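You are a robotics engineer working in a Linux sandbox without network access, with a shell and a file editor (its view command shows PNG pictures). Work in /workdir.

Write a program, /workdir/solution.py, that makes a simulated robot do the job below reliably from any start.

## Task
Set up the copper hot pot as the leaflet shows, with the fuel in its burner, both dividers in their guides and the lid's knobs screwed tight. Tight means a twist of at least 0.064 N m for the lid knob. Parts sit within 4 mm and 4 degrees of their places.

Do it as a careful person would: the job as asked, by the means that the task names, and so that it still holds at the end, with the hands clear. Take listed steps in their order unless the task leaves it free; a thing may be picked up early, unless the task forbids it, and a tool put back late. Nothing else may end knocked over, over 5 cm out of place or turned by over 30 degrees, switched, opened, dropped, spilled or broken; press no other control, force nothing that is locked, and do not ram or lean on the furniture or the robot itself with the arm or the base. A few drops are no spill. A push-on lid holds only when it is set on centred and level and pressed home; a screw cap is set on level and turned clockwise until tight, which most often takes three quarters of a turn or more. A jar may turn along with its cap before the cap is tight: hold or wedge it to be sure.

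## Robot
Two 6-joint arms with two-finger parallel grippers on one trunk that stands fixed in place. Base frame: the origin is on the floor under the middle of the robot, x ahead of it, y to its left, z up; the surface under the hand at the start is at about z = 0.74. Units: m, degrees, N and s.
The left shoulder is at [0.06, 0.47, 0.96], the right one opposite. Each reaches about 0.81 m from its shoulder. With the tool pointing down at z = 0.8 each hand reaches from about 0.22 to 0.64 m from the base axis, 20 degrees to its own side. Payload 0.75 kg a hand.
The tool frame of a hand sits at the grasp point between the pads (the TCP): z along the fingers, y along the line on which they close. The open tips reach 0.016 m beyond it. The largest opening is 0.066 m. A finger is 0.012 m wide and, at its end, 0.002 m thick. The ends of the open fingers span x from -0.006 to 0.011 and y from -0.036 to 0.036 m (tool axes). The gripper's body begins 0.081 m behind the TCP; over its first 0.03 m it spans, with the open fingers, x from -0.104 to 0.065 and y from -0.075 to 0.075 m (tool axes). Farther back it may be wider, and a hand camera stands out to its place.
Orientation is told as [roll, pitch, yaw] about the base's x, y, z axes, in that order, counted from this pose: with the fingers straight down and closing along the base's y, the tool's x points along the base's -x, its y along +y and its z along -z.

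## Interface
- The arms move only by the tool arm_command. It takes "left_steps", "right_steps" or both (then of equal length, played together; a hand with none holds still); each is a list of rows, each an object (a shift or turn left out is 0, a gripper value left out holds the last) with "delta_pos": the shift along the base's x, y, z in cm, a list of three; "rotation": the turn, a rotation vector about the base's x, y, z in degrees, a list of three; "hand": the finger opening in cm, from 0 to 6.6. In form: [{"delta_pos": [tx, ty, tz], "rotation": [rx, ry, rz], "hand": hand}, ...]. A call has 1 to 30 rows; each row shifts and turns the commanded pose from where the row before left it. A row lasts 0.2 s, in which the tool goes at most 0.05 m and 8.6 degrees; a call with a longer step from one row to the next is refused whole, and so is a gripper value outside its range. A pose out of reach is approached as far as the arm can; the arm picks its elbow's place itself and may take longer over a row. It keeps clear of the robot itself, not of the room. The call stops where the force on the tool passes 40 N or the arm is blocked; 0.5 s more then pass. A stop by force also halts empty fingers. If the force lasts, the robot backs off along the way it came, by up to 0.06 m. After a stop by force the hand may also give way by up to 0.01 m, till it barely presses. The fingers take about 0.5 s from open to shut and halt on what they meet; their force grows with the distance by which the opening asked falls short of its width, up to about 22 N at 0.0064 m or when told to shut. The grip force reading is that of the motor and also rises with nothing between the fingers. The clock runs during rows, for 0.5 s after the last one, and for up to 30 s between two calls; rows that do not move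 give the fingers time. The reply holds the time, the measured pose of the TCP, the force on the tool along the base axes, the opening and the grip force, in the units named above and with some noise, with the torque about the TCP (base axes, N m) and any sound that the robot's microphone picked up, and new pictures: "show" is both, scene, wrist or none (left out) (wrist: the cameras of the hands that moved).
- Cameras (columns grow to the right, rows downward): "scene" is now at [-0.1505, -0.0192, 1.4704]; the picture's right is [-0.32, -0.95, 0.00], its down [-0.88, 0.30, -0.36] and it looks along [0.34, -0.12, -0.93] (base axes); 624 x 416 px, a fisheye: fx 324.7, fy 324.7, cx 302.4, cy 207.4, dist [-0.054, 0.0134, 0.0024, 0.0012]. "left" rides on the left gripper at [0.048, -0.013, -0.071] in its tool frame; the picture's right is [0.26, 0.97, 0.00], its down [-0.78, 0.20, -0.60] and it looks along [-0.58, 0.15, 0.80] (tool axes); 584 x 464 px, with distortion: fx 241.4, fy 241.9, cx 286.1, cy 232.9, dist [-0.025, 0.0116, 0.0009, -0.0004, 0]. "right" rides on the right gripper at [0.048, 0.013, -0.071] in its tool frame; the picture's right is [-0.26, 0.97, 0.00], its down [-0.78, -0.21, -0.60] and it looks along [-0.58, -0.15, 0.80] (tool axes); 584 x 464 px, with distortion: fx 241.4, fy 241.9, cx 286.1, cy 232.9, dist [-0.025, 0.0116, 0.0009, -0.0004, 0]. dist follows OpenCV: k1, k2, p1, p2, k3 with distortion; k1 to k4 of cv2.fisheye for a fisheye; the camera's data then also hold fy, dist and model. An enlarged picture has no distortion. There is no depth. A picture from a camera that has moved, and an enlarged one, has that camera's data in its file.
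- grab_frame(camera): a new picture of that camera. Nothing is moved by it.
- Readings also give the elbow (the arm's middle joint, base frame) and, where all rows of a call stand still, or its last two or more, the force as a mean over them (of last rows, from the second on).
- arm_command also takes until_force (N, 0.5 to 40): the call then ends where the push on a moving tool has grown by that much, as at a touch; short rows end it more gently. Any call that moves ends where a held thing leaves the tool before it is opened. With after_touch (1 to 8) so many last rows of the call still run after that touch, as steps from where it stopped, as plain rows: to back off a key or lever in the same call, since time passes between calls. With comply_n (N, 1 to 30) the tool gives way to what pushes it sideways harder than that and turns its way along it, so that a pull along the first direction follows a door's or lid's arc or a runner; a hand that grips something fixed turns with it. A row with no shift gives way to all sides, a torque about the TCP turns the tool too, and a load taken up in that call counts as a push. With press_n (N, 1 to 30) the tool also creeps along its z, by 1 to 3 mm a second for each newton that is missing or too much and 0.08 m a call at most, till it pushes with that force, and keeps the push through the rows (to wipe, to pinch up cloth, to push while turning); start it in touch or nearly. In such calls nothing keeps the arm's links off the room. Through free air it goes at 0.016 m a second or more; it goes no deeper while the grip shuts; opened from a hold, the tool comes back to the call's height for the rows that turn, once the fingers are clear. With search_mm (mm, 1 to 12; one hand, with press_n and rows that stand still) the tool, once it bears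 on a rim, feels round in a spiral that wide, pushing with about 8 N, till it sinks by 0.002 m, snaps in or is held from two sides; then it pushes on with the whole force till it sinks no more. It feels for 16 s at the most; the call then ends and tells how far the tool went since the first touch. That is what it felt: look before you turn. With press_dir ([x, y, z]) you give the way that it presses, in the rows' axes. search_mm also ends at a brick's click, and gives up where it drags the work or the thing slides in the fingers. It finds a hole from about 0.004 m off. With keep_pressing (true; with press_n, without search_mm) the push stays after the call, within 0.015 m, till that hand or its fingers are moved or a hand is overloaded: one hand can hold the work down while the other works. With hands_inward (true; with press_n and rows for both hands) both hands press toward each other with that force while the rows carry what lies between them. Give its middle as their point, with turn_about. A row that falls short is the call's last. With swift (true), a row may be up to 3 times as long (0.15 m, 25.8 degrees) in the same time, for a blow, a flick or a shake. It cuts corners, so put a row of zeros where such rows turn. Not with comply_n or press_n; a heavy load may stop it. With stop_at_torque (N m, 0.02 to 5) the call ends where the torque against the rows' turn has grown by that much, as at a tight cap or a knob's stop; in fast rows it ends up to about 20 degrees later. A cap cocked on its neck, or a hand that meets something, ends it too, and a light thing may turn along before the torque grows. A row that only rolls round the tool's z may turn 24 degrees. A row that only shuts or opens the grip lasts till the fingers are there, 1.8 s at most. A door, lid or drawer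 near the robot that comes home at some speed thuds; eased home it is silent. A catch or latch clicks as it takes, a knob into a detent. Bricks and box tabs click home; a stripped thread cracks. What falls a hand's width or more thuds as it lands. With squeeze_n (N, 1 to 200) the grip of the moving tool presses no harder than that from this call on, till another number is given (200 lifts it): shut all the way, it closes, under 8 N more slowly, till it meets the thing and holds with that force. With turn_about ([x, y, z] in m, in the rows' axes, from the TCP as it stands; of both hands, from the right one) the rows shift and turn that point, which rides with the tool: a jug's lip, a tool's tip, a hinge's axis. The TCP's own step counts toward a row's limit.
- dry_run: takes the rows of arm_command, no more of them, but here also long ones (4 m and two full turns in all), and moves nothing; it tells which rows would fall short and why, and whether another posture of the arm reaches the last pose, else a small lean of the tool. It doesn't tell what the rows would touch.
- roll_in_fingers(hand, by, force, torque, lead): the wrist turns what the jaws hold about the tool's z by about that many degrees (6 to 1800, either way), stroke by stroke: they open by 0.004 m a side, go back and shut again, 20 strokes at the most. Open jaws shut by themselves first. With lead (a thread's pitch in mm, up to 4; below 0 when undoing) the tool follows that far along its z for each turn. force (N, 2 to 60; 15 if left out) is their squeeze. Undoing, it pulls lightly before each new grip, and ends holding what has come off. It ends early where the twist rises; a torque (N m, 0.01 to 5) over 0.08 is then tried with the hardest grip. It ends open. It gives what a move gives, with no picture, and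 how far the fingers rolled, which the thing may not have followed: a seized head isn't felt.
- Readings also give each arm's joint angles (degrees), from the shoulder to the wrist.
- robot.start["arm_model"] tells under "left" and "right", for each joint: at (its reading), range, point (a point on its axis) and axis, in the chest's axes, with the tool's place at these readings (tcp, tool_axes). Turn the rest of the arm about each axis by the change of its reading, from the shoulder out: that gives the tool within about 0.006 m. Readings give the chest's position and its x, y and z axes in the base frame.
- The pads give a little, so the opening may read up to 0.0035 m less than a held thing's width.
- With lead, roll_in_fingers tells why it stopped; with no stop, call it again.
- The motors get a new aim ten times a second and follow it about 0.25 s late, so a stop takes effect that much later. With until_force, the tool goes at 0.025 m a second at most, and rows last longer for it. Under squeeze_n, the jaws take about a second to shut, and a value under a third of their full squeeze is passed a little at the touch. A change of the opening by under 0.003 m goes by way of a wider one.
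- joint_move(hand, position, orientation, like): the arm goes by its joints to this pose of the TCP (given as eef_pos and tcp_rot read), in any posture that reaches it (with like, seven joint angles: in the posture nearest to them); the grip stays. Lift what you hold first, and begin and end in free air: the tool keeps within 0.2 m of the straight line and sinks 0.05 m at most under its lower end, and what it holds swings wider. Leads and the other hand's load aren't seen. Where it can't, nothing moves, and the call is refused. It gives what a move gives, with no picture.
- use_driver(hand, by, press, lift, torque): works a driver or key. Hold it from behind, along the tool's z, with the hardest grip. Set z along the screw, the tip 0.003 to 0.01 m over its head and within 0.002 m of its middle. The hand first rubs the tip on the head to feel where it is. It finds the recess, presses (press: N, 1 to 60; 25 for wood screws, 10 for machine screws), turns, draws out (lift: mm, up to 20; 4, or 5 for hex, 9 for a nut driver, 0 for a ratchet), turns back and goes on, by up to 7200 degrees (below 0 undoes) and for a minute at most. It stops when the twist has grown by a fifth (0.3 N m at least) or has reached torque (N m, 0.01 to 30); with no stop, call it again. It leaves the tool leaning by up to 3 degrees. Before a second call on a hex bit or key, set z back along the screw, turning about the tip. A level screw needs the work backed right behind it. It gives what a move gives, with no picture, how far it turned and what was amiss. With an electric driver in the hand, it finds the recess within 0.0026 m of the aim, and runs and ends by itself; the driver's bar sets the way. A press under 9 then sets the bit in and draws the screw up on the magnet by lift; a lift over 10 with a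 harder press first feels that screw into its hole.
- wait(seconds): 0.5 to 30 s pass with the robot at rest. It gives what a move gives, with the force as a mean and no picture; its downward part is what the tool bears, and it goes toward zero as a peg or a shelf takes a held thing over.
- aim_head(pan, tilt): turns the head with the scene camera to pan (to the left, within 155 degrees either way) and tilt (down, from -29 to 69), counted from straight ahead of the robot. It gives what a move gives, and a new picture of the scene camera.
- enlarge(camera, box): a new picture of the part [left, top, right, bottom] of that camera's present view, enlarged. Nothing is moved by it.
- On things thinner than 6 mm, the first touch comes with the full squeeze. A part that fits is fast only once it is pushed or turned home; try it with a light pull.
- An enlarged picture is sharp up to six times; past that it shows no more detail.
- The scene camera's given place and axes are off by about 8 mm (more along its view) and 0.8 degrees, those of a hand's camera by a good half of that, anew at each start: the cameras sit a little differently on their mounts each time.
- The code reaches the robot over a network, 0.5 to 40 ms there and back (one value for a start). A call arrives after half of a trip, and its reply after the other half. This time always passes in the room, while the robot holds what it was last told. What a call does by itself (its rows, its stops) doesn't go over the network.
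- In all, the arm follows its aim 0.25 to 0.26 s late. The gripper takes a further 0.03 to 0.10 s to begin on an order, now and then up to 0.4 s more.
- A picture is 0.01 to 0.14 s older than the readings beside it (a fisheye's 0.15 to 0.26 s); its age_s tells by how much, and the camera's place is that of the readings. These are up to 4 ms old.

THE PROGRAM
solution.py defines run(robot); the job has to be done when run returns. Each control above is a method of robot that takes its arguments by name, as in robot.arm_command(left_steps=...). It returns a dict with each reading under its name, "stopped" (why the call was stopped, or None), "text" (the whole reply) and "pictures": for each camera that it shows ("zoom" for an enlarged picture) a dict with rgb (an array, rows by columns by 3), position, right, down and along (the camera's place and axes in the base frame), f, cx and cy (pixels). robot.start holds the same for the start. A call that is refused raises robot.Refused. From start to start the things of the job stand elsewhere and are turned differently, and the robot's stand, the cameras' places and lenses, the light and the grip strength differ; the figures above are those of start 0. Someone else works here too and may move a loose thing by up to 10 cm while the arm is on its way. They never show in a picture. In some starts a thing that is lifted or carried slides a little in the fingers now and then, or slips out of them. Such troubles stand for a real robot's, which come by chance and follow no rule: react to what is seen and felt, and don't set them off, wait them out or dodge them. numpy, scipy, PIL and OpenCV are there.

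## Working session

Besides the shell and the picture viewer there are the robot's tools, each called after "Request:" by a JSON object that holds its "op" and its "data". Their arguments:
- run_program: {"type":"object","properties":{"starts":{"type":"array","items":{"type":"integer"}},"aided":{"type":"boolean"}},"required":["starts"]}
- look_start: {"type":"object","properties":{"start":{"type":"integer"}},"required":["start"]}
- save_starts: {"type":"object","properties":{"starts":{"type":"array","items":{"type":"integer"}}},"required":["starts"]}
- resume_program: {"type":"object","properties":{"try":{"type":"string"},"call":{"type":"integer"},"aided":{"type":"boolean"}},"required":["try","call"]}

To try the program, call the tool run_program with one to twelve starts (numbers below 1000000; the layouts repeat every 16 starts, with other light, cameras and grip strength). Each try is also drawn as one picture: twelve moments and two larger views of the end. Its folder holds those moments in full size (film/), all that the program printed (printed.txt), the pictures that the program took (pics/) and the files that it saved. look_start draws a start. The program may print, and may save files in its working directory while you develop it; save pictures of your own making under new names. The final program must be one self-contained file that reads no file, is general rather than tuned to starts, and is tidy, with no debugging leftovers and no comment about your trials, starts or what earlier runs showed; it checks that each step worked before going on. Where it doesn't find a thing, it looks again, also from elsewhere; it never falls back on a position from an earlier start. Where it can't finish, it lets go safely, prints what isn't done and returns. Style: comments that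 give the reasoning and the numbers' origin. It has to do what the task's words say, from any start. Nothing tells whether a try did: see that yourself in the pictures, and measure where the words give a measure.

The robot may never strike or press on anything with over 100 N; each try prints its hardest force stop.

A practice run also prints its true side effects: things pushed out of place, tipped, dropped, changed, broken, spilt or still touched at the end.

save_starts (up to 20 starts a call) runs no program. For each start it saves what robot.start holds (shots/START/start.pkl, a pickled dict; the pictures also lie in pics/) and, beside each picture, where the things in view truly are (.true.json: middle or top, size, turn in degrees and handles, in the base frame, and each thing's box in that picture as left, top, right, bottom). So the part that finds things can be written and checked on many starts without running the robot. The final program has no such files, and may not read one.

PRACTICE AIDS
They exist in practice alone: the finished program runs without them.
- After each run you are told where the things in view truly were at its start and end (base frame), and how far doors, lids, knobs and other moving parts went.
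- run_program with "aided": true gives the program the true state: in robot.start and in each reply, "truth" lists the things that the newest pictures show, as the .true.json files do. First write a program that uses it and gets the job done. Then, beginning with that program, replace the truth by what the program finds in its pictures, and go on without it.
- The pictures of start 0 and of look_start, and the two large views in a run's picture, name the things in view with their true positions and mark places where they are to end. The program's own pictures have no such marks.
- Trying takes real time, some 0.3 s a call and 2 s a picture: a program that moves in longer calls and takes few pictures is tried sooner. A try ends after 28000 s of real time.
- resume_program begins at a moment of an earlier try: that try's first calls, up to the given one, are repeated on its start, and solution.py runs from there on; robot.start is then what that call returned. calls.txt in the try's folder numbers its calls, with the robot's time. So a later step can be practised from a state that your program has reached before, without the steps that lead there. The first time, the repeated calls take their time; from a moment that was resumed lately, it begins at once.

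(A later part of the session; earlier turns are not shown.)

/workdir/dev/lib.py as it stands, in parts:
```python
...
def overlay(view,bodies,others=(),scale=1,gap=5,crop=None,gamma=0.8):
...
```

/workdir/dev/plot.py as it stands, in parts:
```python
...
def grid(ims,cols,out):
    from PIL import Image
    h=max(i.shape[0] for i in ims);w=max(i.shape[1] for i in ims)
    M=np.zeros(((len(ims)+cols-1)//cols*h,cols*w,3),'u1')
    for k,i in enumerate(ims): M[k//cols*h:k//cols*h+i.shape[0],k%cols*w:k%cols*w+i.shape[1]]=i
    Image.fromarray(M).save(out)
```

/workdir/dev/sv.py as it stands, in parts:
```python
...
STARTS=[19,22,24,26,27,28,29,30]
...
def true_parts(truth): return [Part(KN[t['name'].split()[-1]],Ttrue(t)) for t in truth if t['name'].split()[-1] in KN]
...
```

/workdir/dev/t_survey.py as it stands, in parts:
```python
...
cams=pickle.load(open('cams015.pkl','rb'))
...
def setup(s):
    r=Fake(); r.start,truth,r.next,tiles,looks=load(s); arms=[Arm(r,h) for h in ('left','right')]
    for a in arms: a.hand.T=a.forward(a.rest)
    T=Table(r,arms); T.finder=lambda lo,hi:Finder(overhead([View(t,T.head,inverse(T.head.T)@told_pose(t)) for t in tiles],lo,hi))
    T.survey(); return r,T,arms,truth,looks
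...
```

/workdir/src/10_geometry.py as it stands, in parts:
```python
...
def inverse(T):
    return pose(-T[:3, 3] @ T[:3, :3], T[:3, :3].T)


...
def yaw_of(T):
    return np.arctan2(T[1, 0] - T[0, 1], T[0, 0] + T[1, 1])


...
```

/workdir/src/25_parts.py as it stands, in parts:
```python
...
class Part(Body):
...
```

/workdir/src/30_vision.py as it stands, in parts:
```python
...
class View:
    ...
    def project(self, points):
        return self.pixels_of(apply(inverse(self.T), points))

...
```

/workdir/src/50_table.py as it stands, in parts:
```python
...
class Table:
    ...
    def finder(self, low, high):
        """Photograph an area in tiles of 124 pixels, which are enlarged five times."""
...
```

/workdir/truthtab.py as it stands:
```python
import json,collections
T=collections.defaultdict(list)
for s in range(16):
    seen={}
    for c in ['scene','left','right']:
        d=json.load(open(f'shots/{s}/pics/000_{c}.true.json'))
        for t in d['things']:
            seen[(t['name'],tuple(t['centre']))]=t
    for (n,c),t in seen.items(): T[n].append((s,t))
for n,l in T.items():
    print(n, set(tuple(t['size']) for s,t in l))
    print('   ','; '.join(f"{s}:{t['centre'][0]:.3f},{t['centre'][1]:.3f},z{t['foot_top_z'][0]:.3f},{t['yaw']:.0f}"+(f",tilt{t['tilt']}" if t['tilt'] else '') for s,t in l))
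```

```bash
cd /workdir; cat src/40_arm.py
```

```text
# ---------------------------------------------------------------- the arms

FINGERS_DOWN = np.diag([-1.0, 1.0, -1.0])    # tool axes at roll = pitch = yaw = 0
TIP = np.array([3.7, 0.0, 16.0]) * MM        # the point between the fingertips, in tool axes
WIDE_OPEN = 66 * MM
STICTION = np.array([0.17, 1.35, 0.15, 0.22, 0.30, 0.25]) * DEG    # half of each joint's dead band
JOINT_LOW = np.array([-150, -60, 16, -80, 18, -168]) * DEG         # inside the stops, and clear of
JOINT_HIGH = np.array([150, 76, 150, 80, 120, 168]) * DEG          # a straight elbow or wrist
LEAST_BEND = 11 * DEG
TWIST_UNITS = np.array([MM] * 3 + [DEG] * 3)


def tool_pose(tips, yaw, tilt=0.0):
    """The tool with its fingertips at `tips`, pointing down and by `tilt` toward `yaw`."""
    return pose(tips, rot_z(yaw) @ rot_y(-tilt) @ FINGERS_DOWN) @ pose(-TIP)


@functools.lru_cache(None)
def finger_blocks(opening_mm, pad=0.0):
    """The two wedge-shaped fingers, grown by `pad` mm."""
    half, blocks = opening_mm / 2, []
    for s in (-1, 1):
        root = (-27 - pad, 27 + pad, s * (half + 6 - pad), s * (half + 31 + pad))
        end = (-1.2 - pad, 8.6 + pad, s * (half - 0.4 * pad), s * (half + 2 + pad))
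        blocks += [block(-52, 16 + pad, root, end), block(-72, -44, root)]
    return blocks


def fingertip_lines(opening):
    """The fingertips' outline as the hand's own camera sees it."""
    half, lines = opening / MM / 2, []
    for s in (-1, 1):
        lines += [Rod((8.8, s * (half + 2.4), 15), (13.1, s * (half + 11.3), -6)),
                  Rod((-1.55, s * (half + 0.1), 15), (-9.0, s * (half + 2.1), -6)),
                  Rod((0.3, s * half, 16), (7.1, s * half, 16))]
    return lines


HAND_BLOCKS = [block(-98, -72, (-22, 20, -75, 75)),        # rail
               block(-215, -84, (-40, 32, -30, 30)),       # motors and wrist
               block(-136, -92, (-108, -40, -24, 24))]     # bracket opposite the camera
CAMERA_BLOCK = block(-92, -70, (20, 64, -25, 25))

HAND_SKIN = np.vstack([solid.skin(14 * MM) for solid in HAND_BLOCKS + [CAMERA_BLOCK]])


@functools.lru_cache(None)
def finger_skin(opening_mm):
    points = np.vstack([solid.skin(5 * MM) for solid in finger_blocks(opening_mm)])
    return points[(points[:, 2] > -15 * MM) | (np.arange(len(points)) % 4 == 0)]


class Trouble(Exception):
    """A step did not work out."""


class Arm:
    """One arm: where its hand truly is, and how to get it somewhere in spite of friction."""

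    # Expected sizes of the errors of the readings: joint zeros, gravity sag and gear error
    # (degrees), then shift (mm) and turn (degrees) of the shoulder and of the tool.
    ERROR_SIZES = np.array([1, 1, 1, 3, 3, 2] + [0, 1, 1, 1, 1, 0] + [0.4] * 6
                           + [8, 8, 8, 0.6, 0.6, 0.6] + [5, 5, 8, 1, 1, 1], float)

    def __init__(self, robot, side):
        self.robot, self.side = robot, side
        model = robot.start["arm_model"][side]
        points = np.array(model["point"])
        self.shoulder = points[1] + robot.start["chest position"]
        self.links = length(np.diff([points[1], points[3], points[5], model["tcp"]], axis=0))
        self.hand = Body(np.eye(4), middle=(0, 0, -0.1), span=0.17)
        self.errors, self.sightings = np.zeros(len(self.ERROR_SIZES)), []
        self.fix, self.fixed_at = np.zeros(6), np.zeros(6)
        self.held, self.hold, self.load = None, None, 0.0
        self.note(robot.start)
        self.aim = self.q.copy()
        self.mount = self.camera_mount(robot.start["pictures"][side])
        self.sign = np.sign(self.shoulder[1])
        # At rest the hand is high and far out, where it hides nothing from the head's camera.
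        self.rest = self.backward(tool_pose([0.30, 0.58 * self.sign, 1.0], 24 * DEG * self.sign))

    def camera_mount(self, picture):
        """Where the camera truly sits on the hand, from the way it sees the fingertips."""
        told = inverse(self.forward(self.q)) @ told_pose(picture)
        tips, camera = Body(np.eye(4), fingertip_lines(self.opening)), Body(told)
        view, fits = View(picture, camera, np.eye(4)), []
        for depth in np.arange(-8, 9, 4) * MM:
            camera.T = start = told @ pose(depth * UP)
            outline = Outline(view, tips, gap=2)
            for shift in likely_shifts([outline], 40, 2):
                camera.T = start @ pose([*(-shift * length(TIP - camera.at) / view.focal), 0])
                fit_poses([(view, tips)], [Belief(camera, 6, 0.5, told)], slacks=(5, 3, 1.5, 1))
                fits.append((Outline(view, tips, gap=2).match(), camera.T))
        match, T = max(fits, key=lambda fit: fit[0])
        return T if match > 0.45 else told

    # -- kinematics

    def forward(self, q):
        """The tool's pose as read at joint angles q."""
        upper = rot_z(q[0]) @ rot_y(q[1])
        fore = upper @ rot_y(q[2])
        tool = fore @ rot_z(q[3]) @ rot_y(q[4]) @ rot_z(q[5])
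        return pose(self.shoulder + self.links @ [upper[:, 2], fore[:, 2], tool[:, 2]], tool)

    def backward(self, T, least_bend=0.0):
        """The elbow-up joint angles at which the tool reads T; a stretched arm if too far."""
        upper, fore, tool = self.links
        wrist = T[:3, 3] - tool * T[:3, 2] - self.shoulder
        bend = np.arccos(np.clip((wrist @ wrist - upper ** 2 - fore ** 2) / (2 * upper * fore), -1, 1))
        bend = max(bend, least_bend)
        swing = np.arctan2(wrist[1], wrist[0])
        lean = (np.arctan2(length(wrist[:2]), wrist[2])
                - np.arctan2(fore * np.sin(bend), upper + fore * np.cos(bend)))
        W = (rot_z(swing) @ rot_y(lean + bend)).T @ T[:3, :3]
        return np.array([swing, lean, bend, np.arctan2(W[1, 2], W[0, 2]),
                         np.arccos(np.clip(W[2, 2], -1, 1)), np.arctan2(W[2, 1], -W[2, 0])])

    def gravity(self, q):
        """The arm's own weight on each joint; 1 is a typical load."""
        fore = rot_y(q[1] + q[2])
        pointing = (fore @ rot_z(q[3]) @ rot_y(q[4]))[:, 2]
        elbow = self.links[0] * np.sin(q[1])
        beyond = self.links[1] * fore[0, 2] + 0.1 * pointing[0]
        droop = np.array([-pointing[1], pointing[0], 0])
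        return np.array([0, (elbow + 0.7 * beyond) / 0.42, beyond / 0.3, droop @ fore[:, 2],
                         droop @ (fore @ rot_z(q[3]))[:, 1], 0])

    def modelled(self, q, errors):
        zero, sag, gear, shoulder, tool = errors.reshape(5, 6)
        T = shifted(self.forward(q + (zero + sag * self.gravity(q) + gear * q) * DEG), -self.shoulder)
        return (nudged(pose(self.shoulder), shoulder * TWIST_UNITS) @ T
                @ nudged(np.eye(4), tool * TWIST_UNITS))

    def true_pose(self, q):
        """The model, plus what it missed at the last look; that counts only near that posture."""
        away = (q - self.fixed_at) / (np.array([25, 35, 50, 60, 60, 90]) * DEG)
        return nudged(self.modelled(q, self.errors), self.fix * np.exp(-(away @ away) ** 2))

    def nearest_joints(self, T, rounds=3):
        """The joint readings that put the hand truly at T, or as near as the arm stretches."""
        q = self.backward(T, LEAST_BEND)
        for _ in range(rounds):
            q = self.backward(self.forward(q) @ inverse(self.true_pose(q)) @ T, LEAST_BEND)
        return q

    def strain(self, T):
        """How awkward it is to hold the hand at T: 1 near a joint's limit, infinite past it."""
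        if length(T[:3, 3] - self.links[2] * T[:3, 2] - self.shoulder) > self.links[:2].sum() + 0.03:
            return np.inf
        q = self.nearest_joints(T, rounds=1)
        room = np.minimum(q - JOINT_LOW, JOINT_HIGH - q) / (np.array([10, 10, 22, 70, 30, 110]) * DEG)
        return np.inf if room.min() < 0 else float((np.clip(1 - room, 0, 1) ** 2).sum())

    def learn(self, covariance):
        """Take in that the hand was seen at hand.T, and refit the errors of the readings."""
        floor = np.diag((np.array([0.7] * 3 + [0.2] * 3) * TWIST_UNITS) ** 2)
        whiten = np.linalg.inv(np.linalg.cholesky(covariance + floor))
        if self.load < 2:
            older = [s for s in self.sightings if np.abs(s[0] - self.q).max() > 3 * DEG]
            now = self.modelled(self.q, self.errors)
            rows = np.array([twist_between(now, self.modelled(self.q, self.errors + 0.01 * step))
                             for step in np.diag(self.ERROR_SIZES)]).T / 0.01
            self.sightings = older[-50:] + [(self.q, self.hand.T, whiten, whiten @ rows)]
            for _ in range(3):
                normal = np.eye(len(self.errors))
                pull = -self.errors / np.maximum(self.ERROR_SIZES, 1e-9)
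                for q, T, scale, rows in self.sightings:
                    miss = scale @ twist_between(self.modelled(q, self.errors), T)
                    weight = 1 / np.sqrt(1 + miss @ miss / 12)    # one bad look must not spoil it
                    normal += weight * rows.T @ rows
                    pull += weight * rows.T @ miss
                self.errors = self.errors + self.ERROR_SIZES * np.linalg.solve(normal, pull)
        self.fix = twist_between(self.modelled(self.q, self.errors), self.hand.T)
        self.fixed_at = self.q

    def bearing(self, point):
        return np.arctan2(point[1] - self.shoulder[1], point[0] - self.shoulder[0])

    # -- moving

    def note(self, reply):
        self.reply = reply
        axes = Rotation.from_euler("xyz", reply[self.side + "_tcp_rot"], degrees=True).as_matrix()
        self.q = self.backward(pose(reply[self.side + "_eef_pos"], axes @ FINGERS_DOWN))
        self.opening = reply[self.side + "_opening"]
        self.hand.T = self.true_pose(self.q)
        self.hand.solids = finger_blocks(round(self.opening / MM), 1.5) + HAND_BLOCKS
        if self.held is not None:
            self.held.T = self.hand.T @ self.hold

    def sag(self, q):
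        """How far the middle of each dead band lies beyond the aim. Shoulder and elbow give
        way to a load by 5.3 mrad for each N m."""
        reach = length((self.forward(q)[:3, 3] - self.shoulder)[:2])
        levers = np.array([0, reach, reach - self.links[0] * np.sin(q[1]), 0, 0, 0])
        return np.array([0, 1.5 * self.gravity(q)[1], 0, 0, 0.2, 0]) * DEG + 5.3e-3 * self.load * levers

    def jump(self, q):
        """Go by the joints through free air; afterwards the aim is known exactly."""
        T = self.forward(q)
        angles = Rotation.from_matrix(T[:3, :3] @ FINGERS_DOWN).as_euler("xyz", degrees=True)
        self.note(self.robot.joint_move(hand=self.side, position=T[:3, 3].tolist(),
                                        orientation=angles.tolist()))
        self.aim = q.copy()

    def play(self, aims, opening=None, **options):
        """Send joint aims as rows, one each or more where a row would be too long."""
        rows = []
        for aim in aims:
            step = twist_between(self.forward(self.aim), self.forward(aim))
            count = int(max(length(step[:3]) / 0.049, length(step[3:]) / (8.4 * DEG))) + 1
            row = {"delta_pos": (step[:3] * 100 / count).tolist(),
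                   "rotation": (step[3:] / DEG / count).tolist()}
            if opening is not None:
                row["hand"] = float(np.clip(opening * 100, 0, 6.6))
            rows += [row] * count
            self.aim = aim
        for first in range(0, len(rows), 30):
            steps = {self.side + "_steps": rows[first:first + 30]}
            self.note(self.robot.arm_command(**steps, **options))
            if self.reply["stopped"]:
                self.aim = self.q.copy()
                raise Trouble(f"the {self.side} arm was stopped: {self.reply['stopped']}")

    def follow(self, path, opening=None):
        """Run through joint readings, each aim leading by the dead band in its joint's direction."""
        path = np.array([self.q] + list(path))
        lead = np.clip(np.diff(path, axis=0) / (0.02 * DEG), -1, 1) * STICTION
        middles = [q - self.sag(q) for q in path[1:]]
        aims = list(middles + lead)
        self.play(aims + [aims[-1], middles[-1]], opening)

    def glide(self, T, step=8 * MM, opening=None):
        """Go straight to T; it ends within 1 to 3 mm of it."""
        start = self.hand.T
        twist = twist_between(start, T)
        count = int(max(length(twist[:3]) / step, length(twist[3:]) / (4 * DEG))) + 1
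        self.follow([self.nearest_joints(nudged(start, twist * k / count)) for k in range(1, count + 1)], opening)

    def settle(self, T, across=0.5, up=1.2, turn=1.0, point=TIP, pulses=12):
        """Bring `point` of the tool to where T has it, within so many mm and degrees.

        A steady push makes a joint stick and then jump. So each joint gets a pulse of one row
        to the edge of its dead band and is relaxed to the middle again, where it does not creep.
        It gives up where something is in the way.
        """
        goal = T @ pose(point)
        for pulse in range(pulses + 1):
            now = self.hand.T @ pose(point)
            miss = twist_between(now, goal)
            if (length(miss[:2]) < across * MM and abs(miss[2]) < up * MM
                    and length(miss[3:]) < turn * DEG):
                return True
            slopes = np.array([twist_between(now, self.true_pose(self.q + 1e-5 * e) @ pose(point))
                               for e in np.eye(6)]).T / 1e-5
            lag = self.aim + self.sag(self.q) - self.q
            if pulse == pulses or length(slopes[:3] @ (lag - np.clip(lag, -STICTION, STICTION))) > 7 * MM:
                return False
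            weight = 2 / (np.array([across, across, up, turn, turn, turn]) * TWIST_UNITS)
            freedom = np.array([1, 1, 2, 2, 2, 4]) * DEG
            for _ in range(2):
                system = np.vstack([slopes * weight[:, None], np.diag(1 / freedom)])
                step = np.linalg.lstsq(system, np.r_[miss * weight, np.zeros(6)], rcond=None)[0]
                if abs(miss[2]) < 0.8 * up * MM and abs(step[1]) < 0.15 * DEG:
                    freedom[1] /= 300    # the shoulder is the coarsest: leave it alone if possible
            middle = self.aim + 0.85 * step
            self.play([middle + np.clip(step / (0.04 * DEG), -1, 1) * STICTION, middle])

    def relax(self):
        """Aim at where the arm is, so that it pushes on nothing."""
        self.play([self.q - self.sag(self.q)])

    def grip(self, opening, rows=2, **options):
        self.play([self.aim] * rows, opening, **options)
```

```bash
cd /workdir; cat src/50_table.py; cat dev/lib.py dev/sv.py dev/t_survey.py dev/plot.py; cat solution.py
```

```text
# ---------------------------------------------------------------- the map of the table

AREA = np.array([[0.14, -0.70], [0.92, 0.76]])    # corners of what the arms reach, and a bit more
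SEEN = 0.42      # a part's true pose matches 0.5 to 0.9 of its outline; a wrong one 0.1 to 0.35


class Moved(Trouble):
    """A thing is not where the map has it."""


def cells_over(low, high, cell):
    return [np.array([x, y, TABLE]) for x in np.arange(low[0] + cell / 2, high[0], cell)
            for y in np.arange(low[1] + cell / 2, high[1], cell)]


class Table:
    """Where everything is. The head stays still, so its camera ties the map together;
    each picture from a hand tells where that hand truly is among the things."""

    def __init__(self, robot, arms):
        self.robot, self.arms = robot, arms
        self.parts = [Part(kind, np.eye(4)) for kind in LEAFLET_ORDER]
        for part in self.parts:
            part.lost = True
        self.trays, self.furniture, self.edge = [], [PLATE], None
        robot.aim_head(pan=0, tilt=52)    # this puts the whole table in the middle of the picture
        picture = robot.grab_frame(camera="scene")["pictures"]["scene"]
        self.head = Body(told_pose(picture))
        self.wide_view = View(picture, self.head, np.eye(4))

    def part(self, kind):
        return next(p for p in self.parts + self.furniture[1:] if p.kind is kind)

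    @property
    def known(self):
        return [p for p in self.parts if not p.lost]

    @property
    def screens(self):
        """Everything that can hide something else."""
        return self.known + self.furniture + self.trays + [arm.hand for arm in self.arms]

    def into_trays(self, place):
        """How far a place lies inside a tray's outline; negative outside."""
        return max((TRAY_HALF - np.abs(apply(inverse(t.T), place)[:2])).min() for t in self.trays) if self.trays else -1

    def into_table(self, place):
        return cv2.pointPolygonTest(self.edge, (float(place[0]), float(place[1])), True)

    def floor_at(self, place):
        return np.array([place[0], place[1], TABLE + TRAY_FLOOR * (self.into_trays(place) > 0)])

    # -- the head's camera

    def zoom(self, middle, size):
        corner = np.clip(np.round(middle - size / 2), 0, self.wide_view.size - size).astype(int)
        box = [*corner.tolist(), *(corner + size).tolist()]
        picture = self.robot.enlarge(camera="scene", box=box)["pictures"]["zoom"]
        return View(picture, self.head, inverse(told_pose(self.wide_view.picture)) @ told_pose(picture))

    def close_up(self, point):
        return self.zoom(self.wide_view.project(point), 96)

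    def finder(self, low, high):
        """Photograph an area in tiles of 124 pixels, which are enlarged five times."""
        pixels = self.wide_view.project(np.array(cells_over(low, high, 0.02)))
        first, last = pixels.min(0) - 5, pixels.max(0) + 5
        counts = np.ceil((last - first) / 118).astype(int)
        tiles = [self.zoom(first + (last - first) * (np.array(index) + 0.5) / counts, 124)
                 for index in np.ndindex(*counts)]
        return Finder(overhead(tiles, low, high))

    def find_furniture(self, finder):
        """The trays, the rack and the leaflet, which all face the robot, and the table's edge."""
        self.trays, self.furniture = [], [PLATE]
        turns = [rot_z(a * DEG) for a in range(-21, 22, 3)]
        for tray in finder.guesses(TRAY, turns, cells_over(*AREA, 0.2), 0.2, 10 * MM, 30):
            if all(length(tray.at - other.at) > 0.28 for other in self.trays):
                if finder.refine(tray, [], (14, 8, 4, 2), tilt=0.1) > 0.15:
                    self.trays.append(tray)
        on_trays = [self.floor_at(c) for c in cells_over(*AREA, 0.07) if self.into_trays(c) > 0]
        for kind, cells, cell, step in ((LEAFLET, cells_over(*AREA, 0.2), 0.2, 5 * MM), (RACK, on_trays, 0.09, 3 * MM)):
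            fits = [(finder.refine(guess, [], (8, 4, 2), tilt=0.1), guess)
                    for guess in finder.guesses(kind, turns, cells, cell, step)]
            self.furniture += [thing for match, thing in sorted(fits, key=lambda f: -f[0])[:1] if match > 0.25]
        marble = cv2.morphologyEx((finder.materials["marble"][::4, ::4] > 0.5).astype(np.uint8),
                                  cv2.MORPH_OPEN, np.ones((5, 5)))
        rows, columns = np.nonzero(marble)
        points = finder.ground(4 * np.stack([columns, rows], 1))
        marble[rows, columns] = ~PLATE.hides(points - [8 * MM, 0, 0], self.head.at)
        labels = ndimage.label(marble)[0][rows, columns]
        large = (np.bincount(labels) > 0.08 * len(labels))[labels] & (labels > 0)
        self.edge = cv2.convexHull(points[large, :2].astype(np.float32))

    def candidates(self, finder, kind, turns, cells, cell):
        """Fitted poses of a kind of part, each with how well it fits."""
        fits = []
        for guess in finder.guesses(kind, turns, cells, cell, count=8):
            if all(length(guess.centre - other.centre) > 4 * MM or len(turns) > 1 for _, other in fits):
                guess.T = resting(kind, guess.T[:3, :3], self.floor_at(guess.centre))
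                if kind in (POT, LID):
                    finder.refine(guess, self.screens, (6, 4, 2))
                    finder.turn_to_fit(guess)
                fits.append((finder.refine(guess, self.screens, (5, 3, 2, 1.5)), guess))
        return fits

    def recognise(self, finder, low, high):
        """Look for the lost parts, standing upright; the large ones first, since their
        rings and holes look like the small ones."""
        cells = [self.floor_at(c) for c in cells_over(low, high, 0.06)]
        for large in (True, False):
            fits = []
            for kind in dict.fromkeys(p.kind for p in self.parts if p.lost and (p.kind.radius > 0.05) == large):
                if kind is DIVIDER:
                    slots = [Part(kind, rack.T @ slot) for rack in self.furniture[1:] if rack.kind is RACK
                             for slot in RACK_SLOTS]
                    fits += [(finder.refine(guess, self.screens, colour=False) + 0.1, guess) for guess in slots]
                else:
                    fits += self.candidates(finder, kind, [np.eye(3)], cells, 0.06)
            self.adopt(fits)

    def adopt(self, fits):
        for match, guess in sorted(fits, key=lambda fit: -fit[0]):
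            part = next((p for p in self.parts if p.lost and p.kind is guess.kind), None)
            if part and match > SEEN and all(overlap(guess, other) < 5 * MM for other in self.known):
                part.T, part.anchor, part.lost = guess.T, guess.T, False

    def level_head(self, view):
        """Correct the told pose of the head's camera: the parts stand level on a known height."""
        beliefs = [Belief(self.head, np.array([1, 1, 12]), np.array([1.5, 1.5, 0.1]))]
        for part in self.known:
            T = resting(part.kind, rot_z(yaw_of(part.T)), self.floor_at(part.at))
            beliefs.append(Belief(part, np.array([50, 50, 0.5]), np.array([0.5, 0.5, 3]), T))
        fit_poses([(view, p) for p in self.known], beliefs, self.screens, (4, 3, 2, 1.5, 1))
        for part in self.known:
            part.anchor = part.T

    def survey(self):
        """Make the map, in two rounds, since the first only serves to level the camera."""
        finder = self.finder(*AREA)
        for _ in range(2):
            for part in self.parts:
                part.lost = True
            self.find_furniture(finder)
            self.recognise(finder, *AREA)
            if self.known:
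                self.level_head(finder.view)

    # -- the hands' cameras

    def matched(self, views, bodies):
        """The share of these bodies' outlines that is found in the views, and their number of points."""
        outlines = [Outline(view, body, self.screens) for view in views for body in bodies]
        count = sum(len(o) for o in outlines)
        return sum(o.match() * len(o) for o in outlines) / max(count, 1), count

    def locate_hand(self, arm, view, marks):
        """Set the hand's pose so that its picture shows the marks where the map has them."""
        hand, expected = arm.hand, arm.hand.T
        best = (0.0, expected)
        # Before the arm's errors are learnt, the picture may be off by 10 mm and 8 degrees.
        for reach, shift, turn in ((14, 3, 1.2), (60, 9, 4))[len(arm.sightings) < 3:]:
            hand.T = expected
            outlines = [o for o in (Outline(view, m, self.screens, 7) for m in marks) if len(o) > 5]
            if not outlines:
                break
            points = np.vstack([apply(o.body.T, o.points) for o in outlines])
            spread = np.array([shift] * 3 + [turn] * 3) * TWIST_UNITS
            middle, slopes = view.project(points).mean(0), []
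            for twist in np.diag(spread):
                hand.T = nudged(expected, 0.01 * twist)
                slopes.append((view.project(points).mean(0) - middle) / 0.01)
            for offset in likely_shifts(outlines, reach, 2 if reach < 20 else 5):
                hand.T = nudged(expected, spread * (offset @ np.linalg.pinv(slopes)))
                fit_poses([(view, o.body) for o in outlines], [Belief(hand, shift, turn, expected)],
                          self.screens, (3, 2, 1.2) if reach < 20 else (7, 5, 3, 2, 1.2))
                surprise = length(twist_between(expected, hand.T) / spread)
                best = max(best, (self.matched([view], marks)[0] - 0.01 * surprise, hand.T), key=lambda b: b[0])
            if best[0] > SEEN + 0.08:
                break
        hand.T = best[1] if best[0] > SEEN - 0.05 else expected
        return best[0] > SEEN - 0.05

    def refit(self, views, part, starts, shift, turn, good=0.6):
        """Fit one part from each of these poses, until one fits well; keeps the best."""
        best = (-1.0, part.T)
        for start in starts:
            part.T = start
            fit_poses([(v, part) for v in views], [Belief(part, shift, turn)], self.screens, (6, 4, 2.5, 1.5, 1))
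            best = max(best, (self.matched(views, [part])[0] - 0.02 * (start is not starts[0]), part.T),
                       key=lambda b: b[0])
            if best[0] > good:
                break
        part.T = best[1]
        return best[0]

    def locate_held(self, arm, views):
        """A part may slide along the pads or pivot between them."""
        pivot = arm.hand.T @ pose(TIP)
        slides = [(0, 0, 0)] + [(0, z, a) for z in (0, 4, 8, -4) for a in (0, -7, 7)][1:] + [(-4, 0, 0), (4, 0, 0)]
        starts = [pivot @ pose([x * MM, 0, z * MM], rot_y(a * DEG)) @ pose(-TIP) @ arm.hold for x, z, a in slides]
        match = self.refit(views, arm.held, starts, 2.5, 3)
        if match > SEEN - 0.1:
            arm.hold = inverse(arm.hand.T) @ arm.held.T
        arm.held.T = arm.hand.T @ arm.hold
        return match

    def look(self, arm, target=None, with_head=False, doubtful=None):
        """Measure the hand, what it holds and the parts near it against each other.

        target must be seen where the map has it; doubtful is a part that may be well off its pose.
        """
        picture = self.robot.grab_frame(camera=arm.side)["pictures"][arm.side]
        view = View(picture, arm.hand, arm.mount)
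        tips = apply(arm.hand.T, TIP)
        views = [view] + ([self.close_up((tips + 2 * target.centre) / 3)] if with_head else [])
        marks = [p for p in self.known if p not in (arm.held, doubtful) and length(p.at - tips) < 0.4]
        located = self.locate_hand(arm, view, marks)
        beliefs = [Belief(arm.hand, 3, 1) if located else Belief(arm.hand, 2, 0.5)]
        if arm.held:
            self.locate_held(arm, [view])
            beliefs.append(Belief(arm.held, 1.5, 2, parent=arm.hand))
        if doubtful:
            tilts = [nudged(doubtful.T, np.r_[0, 0, rise, rot_z(a)[:, 0] * rise / doubtful.kind.radius])
                     for rise in (3 * MM, 6 * MM) for a in np.arange(4) * np.pi / 2]
            self.refit(views, doubtful, [doubtful.T, shifted(doubtful.T, 6 * MM * UP)] + tilts, 3, 4)
            beliefs.append(Belief(doubtful, 3, 4))
        outlines = [Outline(v, p, self.screens) for v in views for p in marks]
        pairs = [(o.view, o.body) for o in outlines if o.match() > 0.25 or (o.body is target and len(o))]
        beliefs += [Belief(p, np.array([1.2, 1.2, 0.4]), np.array([0.4, 0.4, 1.5]), p.anchor)
                    for p in dict.fromkeys(body for _, body in pairs)]
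        pairs += [(v, p) for v in views for p in (arm.held, doubtful) if p]
        covariance = fit_poses(pairs, beliefs, self.screens, (3, 2, 1.3, 1) if with_head else (2, 1))[arm.hand]
        if arm.held:
            arm.hold = inverse(arm.hand.T) @ arm.held.T
        if located or (with_head and arm.held):
            arm.learn(covariance)
        arm.note(arm.reply)
        if target:
            match, count = self.matched(views, [target])
            if count > 25 and match < SEEN - 0.12:
                raise Moved(f"the {target.kind.name} is not where it was")
        return views
import glob,pickle,sys,json,time
sys.path.insert(0,'/workdir/dev')

for _f in sorted(glob.glob('/workdir/src/*.py')):
    exec(compile(open(_f).read(),_f,'exec'),globals())
from plot import plot,grid
def overlay(view,bodies,others=(),scale=1,gap=5,crop=None,gamma=0.8):
    im=view.picture['rgb']; im=(255*(im/255)**gamma).astype('u1')
    im=cv2.resize(im,None,fx=scale,fy=scale,interpolation=cv2.INTER_CUBIC)
    for b in bodies:
        o=Outline(view,b,others,gap)
        if len(o)<8: continue
        o.match(); w=o.misses(max(1.0,0.4*MM/o.pixel))[1]
        for p,k in zip((o.pixels+.5)*scale-.5,w):
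            cv2.circle(im,(int(p[0]*16),int(p[1]*16)),10,(0,255,255) if k>0.4 else (255,0,255),-1,cv2.LINE_AA,4)
    return im
from lib import *
KN={'base':BASE,'cup':CUP,'tablet':FUEL,'ring':RING,'stand':STAND,'pot':POT,'divider':DIVIDER,'lid':LID,'pipe':PIPE,'cap':CAP,'knob':KNOB}
STARTS=[19,22,24,26,27,28,29,30]
def load(s): return pickle.load(open(f'/workdir/runs/015_start{s}/survey.pkl','rb'))
def Ttrue(t): return pose([*t['centre'][:2],t['centre'][2]-t['size'][2]/2],rot_z(t['yaw']*DEG))
def true_parts(truth): return [Part(KN[t['name'].split()[-1]],Ttrue(t)) for t in truth if t['name'].split()[-1] in KN]
def mosaic(s):
    st,truth,p,tiles,looks=load(s); cam=Body(told_pose(p))
    return overhead([View(t,cam,inverse(cam.T)@told_pose(t)) for t in tiles],(0.14,-0.68),(0.88,0.74)),truth,p
if __name__=='__main__':
    ims=[]
    for s in STARTS:
        t=time.time(); v,truth,p=mosaic(s); ims.append(cv2.resize(v.picture['rgb'],None,fx=.3,fy=.3,interpolation=cv2.INTER_AREA))
    print(time.time()-t,p['rgb'].shape,p['f'],p['cx'],p['cy'])
    grid(ims,3,'/workdir/pics/m.png')
from sv import *
cams=pickle.load(open('cams015.pkl','rb'))
class Fake:
    def aim_head(s,**k): pass
    def grab_frame(s,camera): return {'pictures':{camera:s.next}}
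def setup(s):
    r=Fake(); r.start,truth,r.next,tiles,looks=load(s); arms=[Arm(r,h) for h in ('left','right')]
    for a in arms: a.hand.T=a.forward(a.rest)
    T=Table(r,arms); T.finder=lambda lo,hi:Finder(overhead([View(t,T.head,inverse(T.head.T)@told_pose(t)) for t in tiles],lo,hi))
    T.survey(); return r,T,arms,truth,looks
if __name__=='__main__':
  for s in STARTS[int(sys.argv[1]):int(sys.argv[2])]:
    t0=time.time(); r,T,arms,truth,looks=setup(s); W=cams[s]@inverse(T.head.T); B=true_parts(truth); e=[]
    for p in T.known:
        b=min((b for b in B if b.kind is p.kind),key=lambda b:length(b.at-p.at)); e.append(length(apply(W,p.centre)-b.centre)/MM)
        if not p.kind.is_round and abs(wrapped(yaw_of(W@p.T)-yaw_of(b.T),np.pi))>1.5*DEG: print('YAW',p.kind.name,wrapped(yaw_of(W@p.T)-yaw_of(b.T),np.pi)/DEG)
    print(s,'lost',[p.kind.name for p in T.parts if p.lost],len(T.trays),len(T.furniture),'tilt %.2f maxerr %.1f'%(tilt_of(W)/DEG,max(e)),'edge %.3f'%(.35-T.into_table([.35,.05])),T.edge[:,0,1].min().round(2),T.edge[:,0,1].max().round(2),'%.0fs'%(time.time()-t0)); t0=time.time(); out=''
    for h,rep,r.next in looks:
        a=arms[h=='right']; a.note(rep); T0=a.hand.T; v=T.look(a); d=twist_between(T0,a.hand.T)
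        out+='%.2f:%.0f/%.1f '%(T.matched(v,[p for p in T.known if length(p.at-a.hand.at)<.4])[0],length(d[:3])/MM,length(d[3:])/DEG)
    print('   ',out,'%.0fs'%(time.time()-t0))
import numpy as np,cv2
COL=[(200,0,0),(0,140,0),(0,0,220),(200,120,0),(150,0,150),(0,150,150),(90,90,90),(0,0,0)]
def plot(series,title='',w=400,h=300,dots=True,lines=True):
    im=np.full((h,w,3),255,'u1')
    X=np.concatenate([np.asarray(s[0],float) for s in series]);Y=np.concatenate([np.asarray(s[1],float) for s in series])
    x0,x1,y0,y1=np.nanmin(X),np.nanmax(X)+1e-9,np.nanmin(Y),np.nanmax(Y)+1e-9
    f=lambda x,y:(int(40+(x-x0)/(x1-x0)*(w-50)),int(h-20-(y-y0)/(y1-y0)*(h-40)))
    def ticks(a,b):
        st=10**np.floor(np.log10((b-a)/2.5)); 
        if (b-a)/st>12: st*=5
        elif (b-a)/st>7: st*=2
        return np.arange(np.ceil(a/st),np.floor(b/st)+1)*st
    for t in ticks(x0,x1): cv2.line(im,f(t,y0),f(t,y1),(225,225,225)); cv2.putText(im,'%g'%round(t,6),(f(t,y0)[0]-8,h-6),0,0.35,(0,0,0))
    for t in ticks(y0,y1): cv2.line(im,f(x0,t),f(x1,t),(225,225,225)); cv2.putText(im,'%g'%round(t,6),(2,f(x0,t)[1]+3),0,0.35,(0,0,0))
    for k,(x,y) in enumerate(series):
        P=[f(a,b) for a,b in zip(x,y) if np.isfinite(b)]
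        if lines: cv2.polylines(im,[np.array(P)],False,COL[k%8],1,cv2.LINE_AA)
        if dots:
            for p in P: cv2.circle(im,p,2,COL[k%8],-1)
    cv2.putText(im,title,(45,13),0,0.45,(0,0,0))
    return im
def grid(ims,cols,out):
    from PIL import Image
    h=max(i.shape[0] for i in ims);w=max(i.shape[1] for i in ims)
    M=np.zeros(((len(ims)+cols-1)//cols*h,cols*w,3),'u1')
    for k,i in enumerate(ims): M[k//cols*h:k//cols*h+i.shape[0],k%cols*w:k%cols*w+i.shape[1]]=i
    Image.fromarray(M).save(out)
import sys; sys.path.insert(0,'/workdir/dev')
from lib import *
def grasp(p,yaw,tilt=0): return pose(p,rot_z(yaw)@rot_y(-tilt)@FINGERS_DOWN)@pose(-TIP)
def run(robot):
    A={h:Arm(robot,h) for h in ('left','right')}; S={'left':1,'right':-1}
    park={h:A[h].backward(grasp([0.30,0.56*s,1.0],s*20*DEG)) for h,s in S.items()}
    for h in A: A[h].jump(park[h])
    r=robot.aim_head(pan=0,tilt=52); r=robot.grab_frame(camera='scene'); p=r['pictures']['scene']; tiles=[]; looks=[]
    for top in (112,216):
        for left in (88,192,296,400):
            tiles.append(robot.enlarge(camera='scene',box=[left,top,left+124,top+124])['pictures']['zoom'])
    def jgo(a,q):
        n=int(np.abs(q-a.q).max()/(5*DEG))+1; a.follow([a.q+(q-a.q)*k/n for k in range(1,n+1)])
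    for h,s in S.items():
        a=A[h]
        for x,y,z,yaw,tilt in ((0.30,0.40,0.96,-10,-10),(0.36,0.30,0.94,-70,-10),(0.33,0.10,0.92,-10,0),(0.38,0.04,0.92,-50,20),(0.38,0.20,0.94,50,0)):
            jgo(a,a.backward(grasp([x,s*y,z],s*yaw*DEG,tilt*DEG))); looks.append((h,{k:v for k,v in a.reply.items() if k!='pictures'},robot.grab_frame(camera=h)['pictures'][h]))
        jgo(a,park[h])
    pickle.dump((robot.start,r['truth'],p,tiles,looks),open('survey.pkl','wb'))
```

View /workdir/start0/pics/000_scene.png

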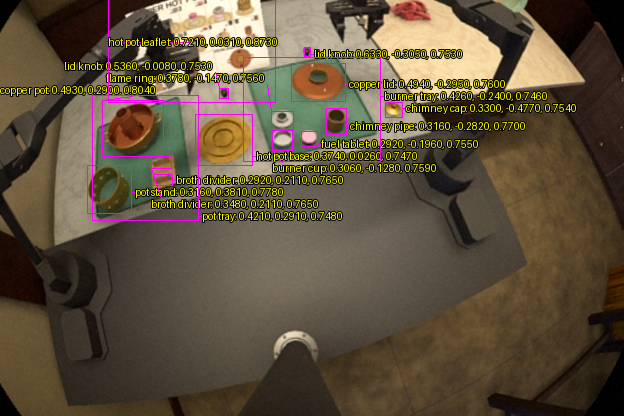

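```bash
cd /workdir; python3 truthtab.py | cut -c1-400 | head -60
```

```text
hot pot base {(0.16, 0.16, 0.014)}
    0:0.374,0.026,z0.740,-11; 1:0.484,0.093,z0.740,174; 2:0.426,0.068,z0.740,-89; 3:0.344,0.020,z0.740,7; 4:0.461,0.069,z0.740,-89; 5:0.480,0.106,z0.740,-77; 6:0.574,0.010,z0.740,179; 7:0.520,0.091,z0.740,-73; 8:0.524,0.089,z0.740,-93; 9:0.494,0.074,z0.740,-86; 10:0.425,0.048,z0.740,94; 11:0.537,0.146,z0.740,88; 12:0.456,0.137,z0.740,-93; 13:0.528,0.037,z0.740,-97; 14:0.476,0.085,z0.740,-90; 15:0.
burner cup {(0.052, 0.052, 0.028)}
    0:0.306,-0.128,z0.745,-90; 1:0.301,0.078,z0.740,52; 2:0.556,0.057,z0.740,-108; 3:0.292,-0.128,z0.745,18; 4:0.312,0.013,z0.740,21; 5:0.318,0.044,z0.740,-22; 6:0.657,-0.145,z0.745,-94; 7:0.342,-0.063,z0.745,-27; 8:0.292,0.085,z0.740,86; 9:0.319,-0.008,z0.740,-126; 10:0.339,-0.352,z0.745,174; 11:0.400,0.198,z0.740,-147; 12:0.306,-0.028,z0.745,-90; 13:0.447,-0.148,z0.745,-124; 14:0.391,-0.085,z0.7
fuel tablet {(0.04, 0.04, 0.02)}
    0:0.292,-0.196,z0.745,-70; 1:0.375,-0.152,z0.745,-88; 2:0.372,-0.162,z0.745,127; 3:0.303,-0.363,z0.745,-177; 4:0.344,0.122,z0.740,-180; 5:0.526,-0.100,z0.745,140; 6:0.410,-0.497,z0.740,-27; 7:0.329,-0.187,z0.745,27; 8:0.373,0.132,z0.740,-51; 9:0.356,-0.156,z0.745,-90; 10:0.295,-0.174,z0.745,12; 11:0.335,0.105,z0.740,77; 12:0.309,-0.352,z0.740,55; 13:0.372,-0.269,z0.745,-89; 14:0.422,-0.212,z0.
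flame ring {(0.06, 0.06, 0.022)}
    0:0.378,-0.147,z0.745,-2; 1:0.417,-0.064,z0.745,4; 2:0.438,-0.080,z0.745,-176; 3:0.544,-0.140,z0.745,-36; 4:0.444,-0.085,z0.745,-90; 5:0.386,-0.089,z0.745,88; 6:0.518,-0.163,z0.745,-10; 7:0.431,-0.083,z0.745,-90; 8:0.343,-0.130,z0.745,47; 9:0.470,-0.107,z0.745,2; 10:0.534,-0.153,z0.745,-5; 11:0.498,-0.048,z0.745,103; 12:0.273,0.139,z0.740,-116; 13:0.369,0.060,z0.740,-135; 14:0.301,0.087,z0.740
pot stand {(0.11, 0.11, 0.066)}
    0:0.316,0.381,z0.745,-1; 1:0.367,0.453,z0.745,-90; 2:0.313,0.413,z0.745,-94; 3:0.311,0.377,z0.745,157; 4:0.381,0.425,z0.745,-90; 5:0.353,0.487,z0.745,136; 6:0.394,0.351,z0.745,-81; 7:0.373,0.431,z0.745,-90; 8:0.348,0.467,z0.745,67; 9:0.356,0.441,z0.745,-141; 10:0.318,0.410,z0.745,174; 11:0.421,0.492,z0.745,-92; 12:0.315,0.456,z0.745,25; 13:0.409,0.433,z0.745,-53; 14:0.345,0.406,z0.745,-88; 15:
copper pot {(0.204, 0.16, 0.119)}
    0:0.493,0.290,z0.745,-90; 1:0.534,0.389,z0.745,-90; 2:0.478,0.419,z0.745,-91; 3:0.479,0.333,z0.745,-94; 4:0.548,0.360,z0.745,-90; 5:0.527,0.391,z0.745,-94; 6:0.584,0.388,z0.745,-67,tilt1; 7:0.540,0.368,z0.745,-90; 8:0.528,0.378,z0.745,-88; 9:0.536,0.397,z0.745,-92; 10:0.482,0.317,z0.745,-92; 11:0.586,0.521,z0.744,84,tilt1; 12:0.483,0.435,z0.745,-87; 13:0.576,0.329,z0.745,-97; 14:0.540,0.411,z0
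broth divider {(0.049, 0.004, 0.04)}
    0:0.292,0.211,z0.745,-90; 0:0.348,0.211,z0.745,-90; 1:0.335,0.307,z0.745,-90; 1:0.391,0.308,z0.745,-90; 2:0.270,0.268,z0.745,-90; 2:0.326,0.268,z0.745,-90; 3:0.274,0.268,z0.745,-94; 3:0.330,0.264,z0.745,-94; 4:0.348,0.280,z0.745,-90; 4:0.404,0.280,z0.745,-90; 5:0.321,0.326,z0.745,-94; 5:0.377,0.322,z0.745,-94; 6:0.384,0.203,z0.745,-81; 6:0.440,0.211,z0.745,-81; 7:0.341,0.286,z0.745,-90; 7:0.39
copper lid {(0.164, 0.164, 0.03)}
    0:0.494,-0.295,z0.745,-90; 1:0.537,-0.230,z0.745,-88; 2:0.494,-0.245,z0.745,-90; 3:0.494,-0.295,z0.745,-90; 4:0.544,-0.245,z0.745,-90; 5:0.544,-0.245,z0.745,-90; 6:0.594,-0.295,z0.745,-90; 7:0.532,-0.242,z0.745,-90; 8:0.544,-0.245,z0.745,-90; 9:0.544,-0.245,z0.745,-90; 10:0.494,-0.295,z0.745,-90; 11:0.577,-0.192,z0.745,-90; 12:0.494,-0.195,z0.745,-90; 13:0.583,-0.322,z0.744,50,tilt1; 14:0.544,
chimney pipe {(0.05, 0.05, 0.05)}
    0:0.316,-0.282,z0.745,-90; 1:0.359,-0.423,z0.740,52; 2:0.471,-0.431,z0.740,-15; 3:0.488,0.004,z0.740,-51; 4:0.366,-0.232,z0.745,-90; 5:0.366,-0.232,z0.745,-90; 6:0.430,0.037,z0.740,-38; 7:0.316,0.036,z0.740,-113; 8:0.412,-0.239,z0.745,-26; 9:0.342,-0.243,z0.745,-91; 10:0.643,-0.276,z0.740,-123; 11:0.401,-0.358,z0.740,-171; 12:0.399,-0.386,z0.740,130; 13:0.361,-0.144,z0.745,108; 14:0.343,-0.226
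chimney cap {(0.052, 0.052, 0.028)}
    0:0.330,-0.477,z0.740,174; 1:0.378,-0.225,z0.745,180; 2:0.338,-0.249,z0.745,47; 3:0.308,-0.455,z0.740,-63; 4:0.562,-0.400,z0.740,63; 5:0.425,-0.426,z0.740,-57; 6:0.395,-0.157,z0.745,-163; 7:0.405,-0.242,z0.745,74; 8:0.331,-0.371,z0.740,9; 9:0.478,-0.457,z0.740,115; 10:0.409,-0.514,z0.740,-103; 11:0.624,-0.029,z0.745,-39; 12:0.354,-0.179,z0.745,-76; 13:0.398,-0.386,z0.745,-102; 14:0.424,-0.417,
lid knob {(0.025, 0.025, 0.027)}
    0:0.536,-0.008,z0.740,-102; 0:0.633,-0.305,z0.740,144; 1:0.426,-0.145,z0.745,-171; 1:0.314,-0.148,z0.745,34; 2:0.280,0.151,z0.740,-33; 2:0.472,-0.359,z0.740,-52; 3:0.283,-0.199,z0.745,73; 3:0.715,-0.229,z0.740,-36; 4:0.481,-0.427,z0.740,55; 4:0.582,0.040,z0.740,-49; 5:0.588,-0.133,z0.745,-163; 5:0.431,-0.201,z0.745,-63; 6:0.581,-0.135,z0.745,-90; 6:0.395,-0.335,z0.745,82; 7:0.526,-0.115,z0.745
burner tray {(0.31, 0.336, 0.013)}
    0:0.426,-0.240,z0.740,-90; 1:0.467,-0.178,z0.740,-88; 2:0.426,-0.190,z0.740,-90; 3:0.426,-0.240,z0.740,-90; 4:0.476,-0.190,z0.740,-90; 5:0.476,-0.190,z0.740,-90; 6:0.526,-0.240,z0.740,-90; 7:0.464,-0.187,z0.740,-90; 8:0.476,-0.190,z0.740,-90; 9:0.476,-0.190,z0.740,-90; 10:0.426,-0.240,z0.740,-90; 11:0.509,-0.137,z0.740,-90; 12:0.426,-0.140,z0.740,-90; 13:0.495,-0.257,z0.740,-85; 14:0.476,-0.19
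pot tray {(0.31, 0.336, 0.017)}
    0:0.421,0.291,z0.740,-90; 1:0.462,0.388,z0.740,-90; 2:0.398,0.348,z0.740,-90; 3:0.407,0.338,z0.740,-94; 4:0.476,0.360,z0.740,-90; 5:0.455,0.397,z0.740,-94; 6:0.498,0.302,z0.740,-81; 7:0.468,0.367,z0.740,-90; 8:0.456,0.375,z0.740,-88; 10:0.410,0.320,z0.740,-92; 11:0.514,0.424,z0.740,-92; 12:0.411,0.431,z0.740,-87; 13:0.505,0.338,z0.740,-97; 14:0.442,0.344,z0.740,-88; 15:0.413,0.383,z0.740,-92
hot pot leaflet {(0.42, 0.193, 0.265)}
    0:0.721,0.031,z0.740,-94; 3:0.729,0.074,z0.740,-85; 4:0.772,0.085,z0.740,-94; 10:0.731,0.064,z0.740,-89; 12:0.711,0.130,z0.740,-89; 15:0.712,0.036,z0.740,-91
```

```bash
cd /workdir/dev; cat > t_div.py <<'EOF'
from t_survey import *
ims=[]
for s in STARTS[:4]:
    r,T,arms,truth,looks=setup(s); W=cams[s]@inverse(T.head.T); B=true_parts(truth)
    f=T.finder(*AREA)
    rack=[p for p in T.furniture[1:] if p.kind is RACK]
    print(s,[(p.kind.name,(W@p.T)[:3,3].round(4),round(yaw_of(W@p.T)/DEG,1)) for p in T.furniture[1:]+T.trays])
    D=[b for b in B if b.kind is DIVIDER]
    print([(b.at.round(4),round(yaw_of(b.T)/DEG,1)) for b in D])
    for b in D: b.T=inverse(W)@b.T
    c=f.view.project((D[0].centre+D[1].centre)/2).astype(int)
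    for bodies in ([],D,rack+[Part(DIVIDER,rack[0].T@sl) for sl in RACK_SLOTS] if rack else []):
        im=overlay(f.view,bodies,bodies,scale=2,gap=3)
        ims.append(im[2*c[1]-170:2*c[1]+170,2*c[0]-200:2*c[0]+200])
grid(ims,3,'/workdir/pics/d.png')
EOF
python3 t_div.py
```

```text
19 [('leaflet', array([0.778 , 0.0952, 0.7401]), np.float64(5.0)), ('divider rack', array([0.2925, 0.2773, 0.7448]), np.float64(-4.5)), ('tray', array([ 0.4208, -0.2387,  0.7403]), np.float64(0.5)), ('tray', array([0.4026, 0.3405, 0.7397]), np.float64(-4.9)), ('tray', array([0.4551, 0.071 , 0.7401]), np.float64(4.3))]
[(array([0.274, 0.268, 0.745]), np.float64(-94.0)), (array([0.33 , 0.264, 0.745]), np.float64(-94.0))]
22 [('leaflet', array([ 0.8682, -0.0187,  0.7412]), np.float64(-1.7)), ('divider rack', array([0.4012, 0.2156, 0.7444]), np.float64(8.8)), ('tray', array([ 0.5209, -0.2406,  0.74  ]), np.float64(0.0)), ('tray', array([0.4926, 0.3027, 0.7395]), np.float64(8.7))]
[(array([0.384, 0.203, 0.745]), np.float64(-81.0)), (array([0.439, 0.212, 0.745]), np.float64(-81.0))]
24 [('leaflet', array([0.8145, 0.0378, 0.7401]), np.float64(1.3)), ('divider rack', array([0.3493, 0.3008, 0.7444]), np.float64(2.1)), ('tray', array([ 0.4769, -0.1913,  0.7392]), np.float64(-0.1)), ('tray', array([0.4507, 0.3763, 0.7395]), np.float64(1.7))]
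[(array([0.331, 0.291, 0.745]), np.float64(-88.0)), (array([0.387, 0.293, 0.745]), np.float64(-88.0))]
26 [('leaflet', array([0.786 , 0.0879, 0.7387]), np.float64(1.2)), ('divider rack', array([0.2968, 0.2547, 0.7447]), np.float64(-2.4)), ('tray', array([ 0.4197, -0.2379,  0.7405]), np.float64(0.3)), ('tray', array([0.4041, 0.3224, 0.7392]), np.float64(-2.5))]
[(array([0.279, 0.244, 0.745]), np.float64(-92.0)), (array([0.335, 0.242, 0.745]), np.float64(-92.0))]
```

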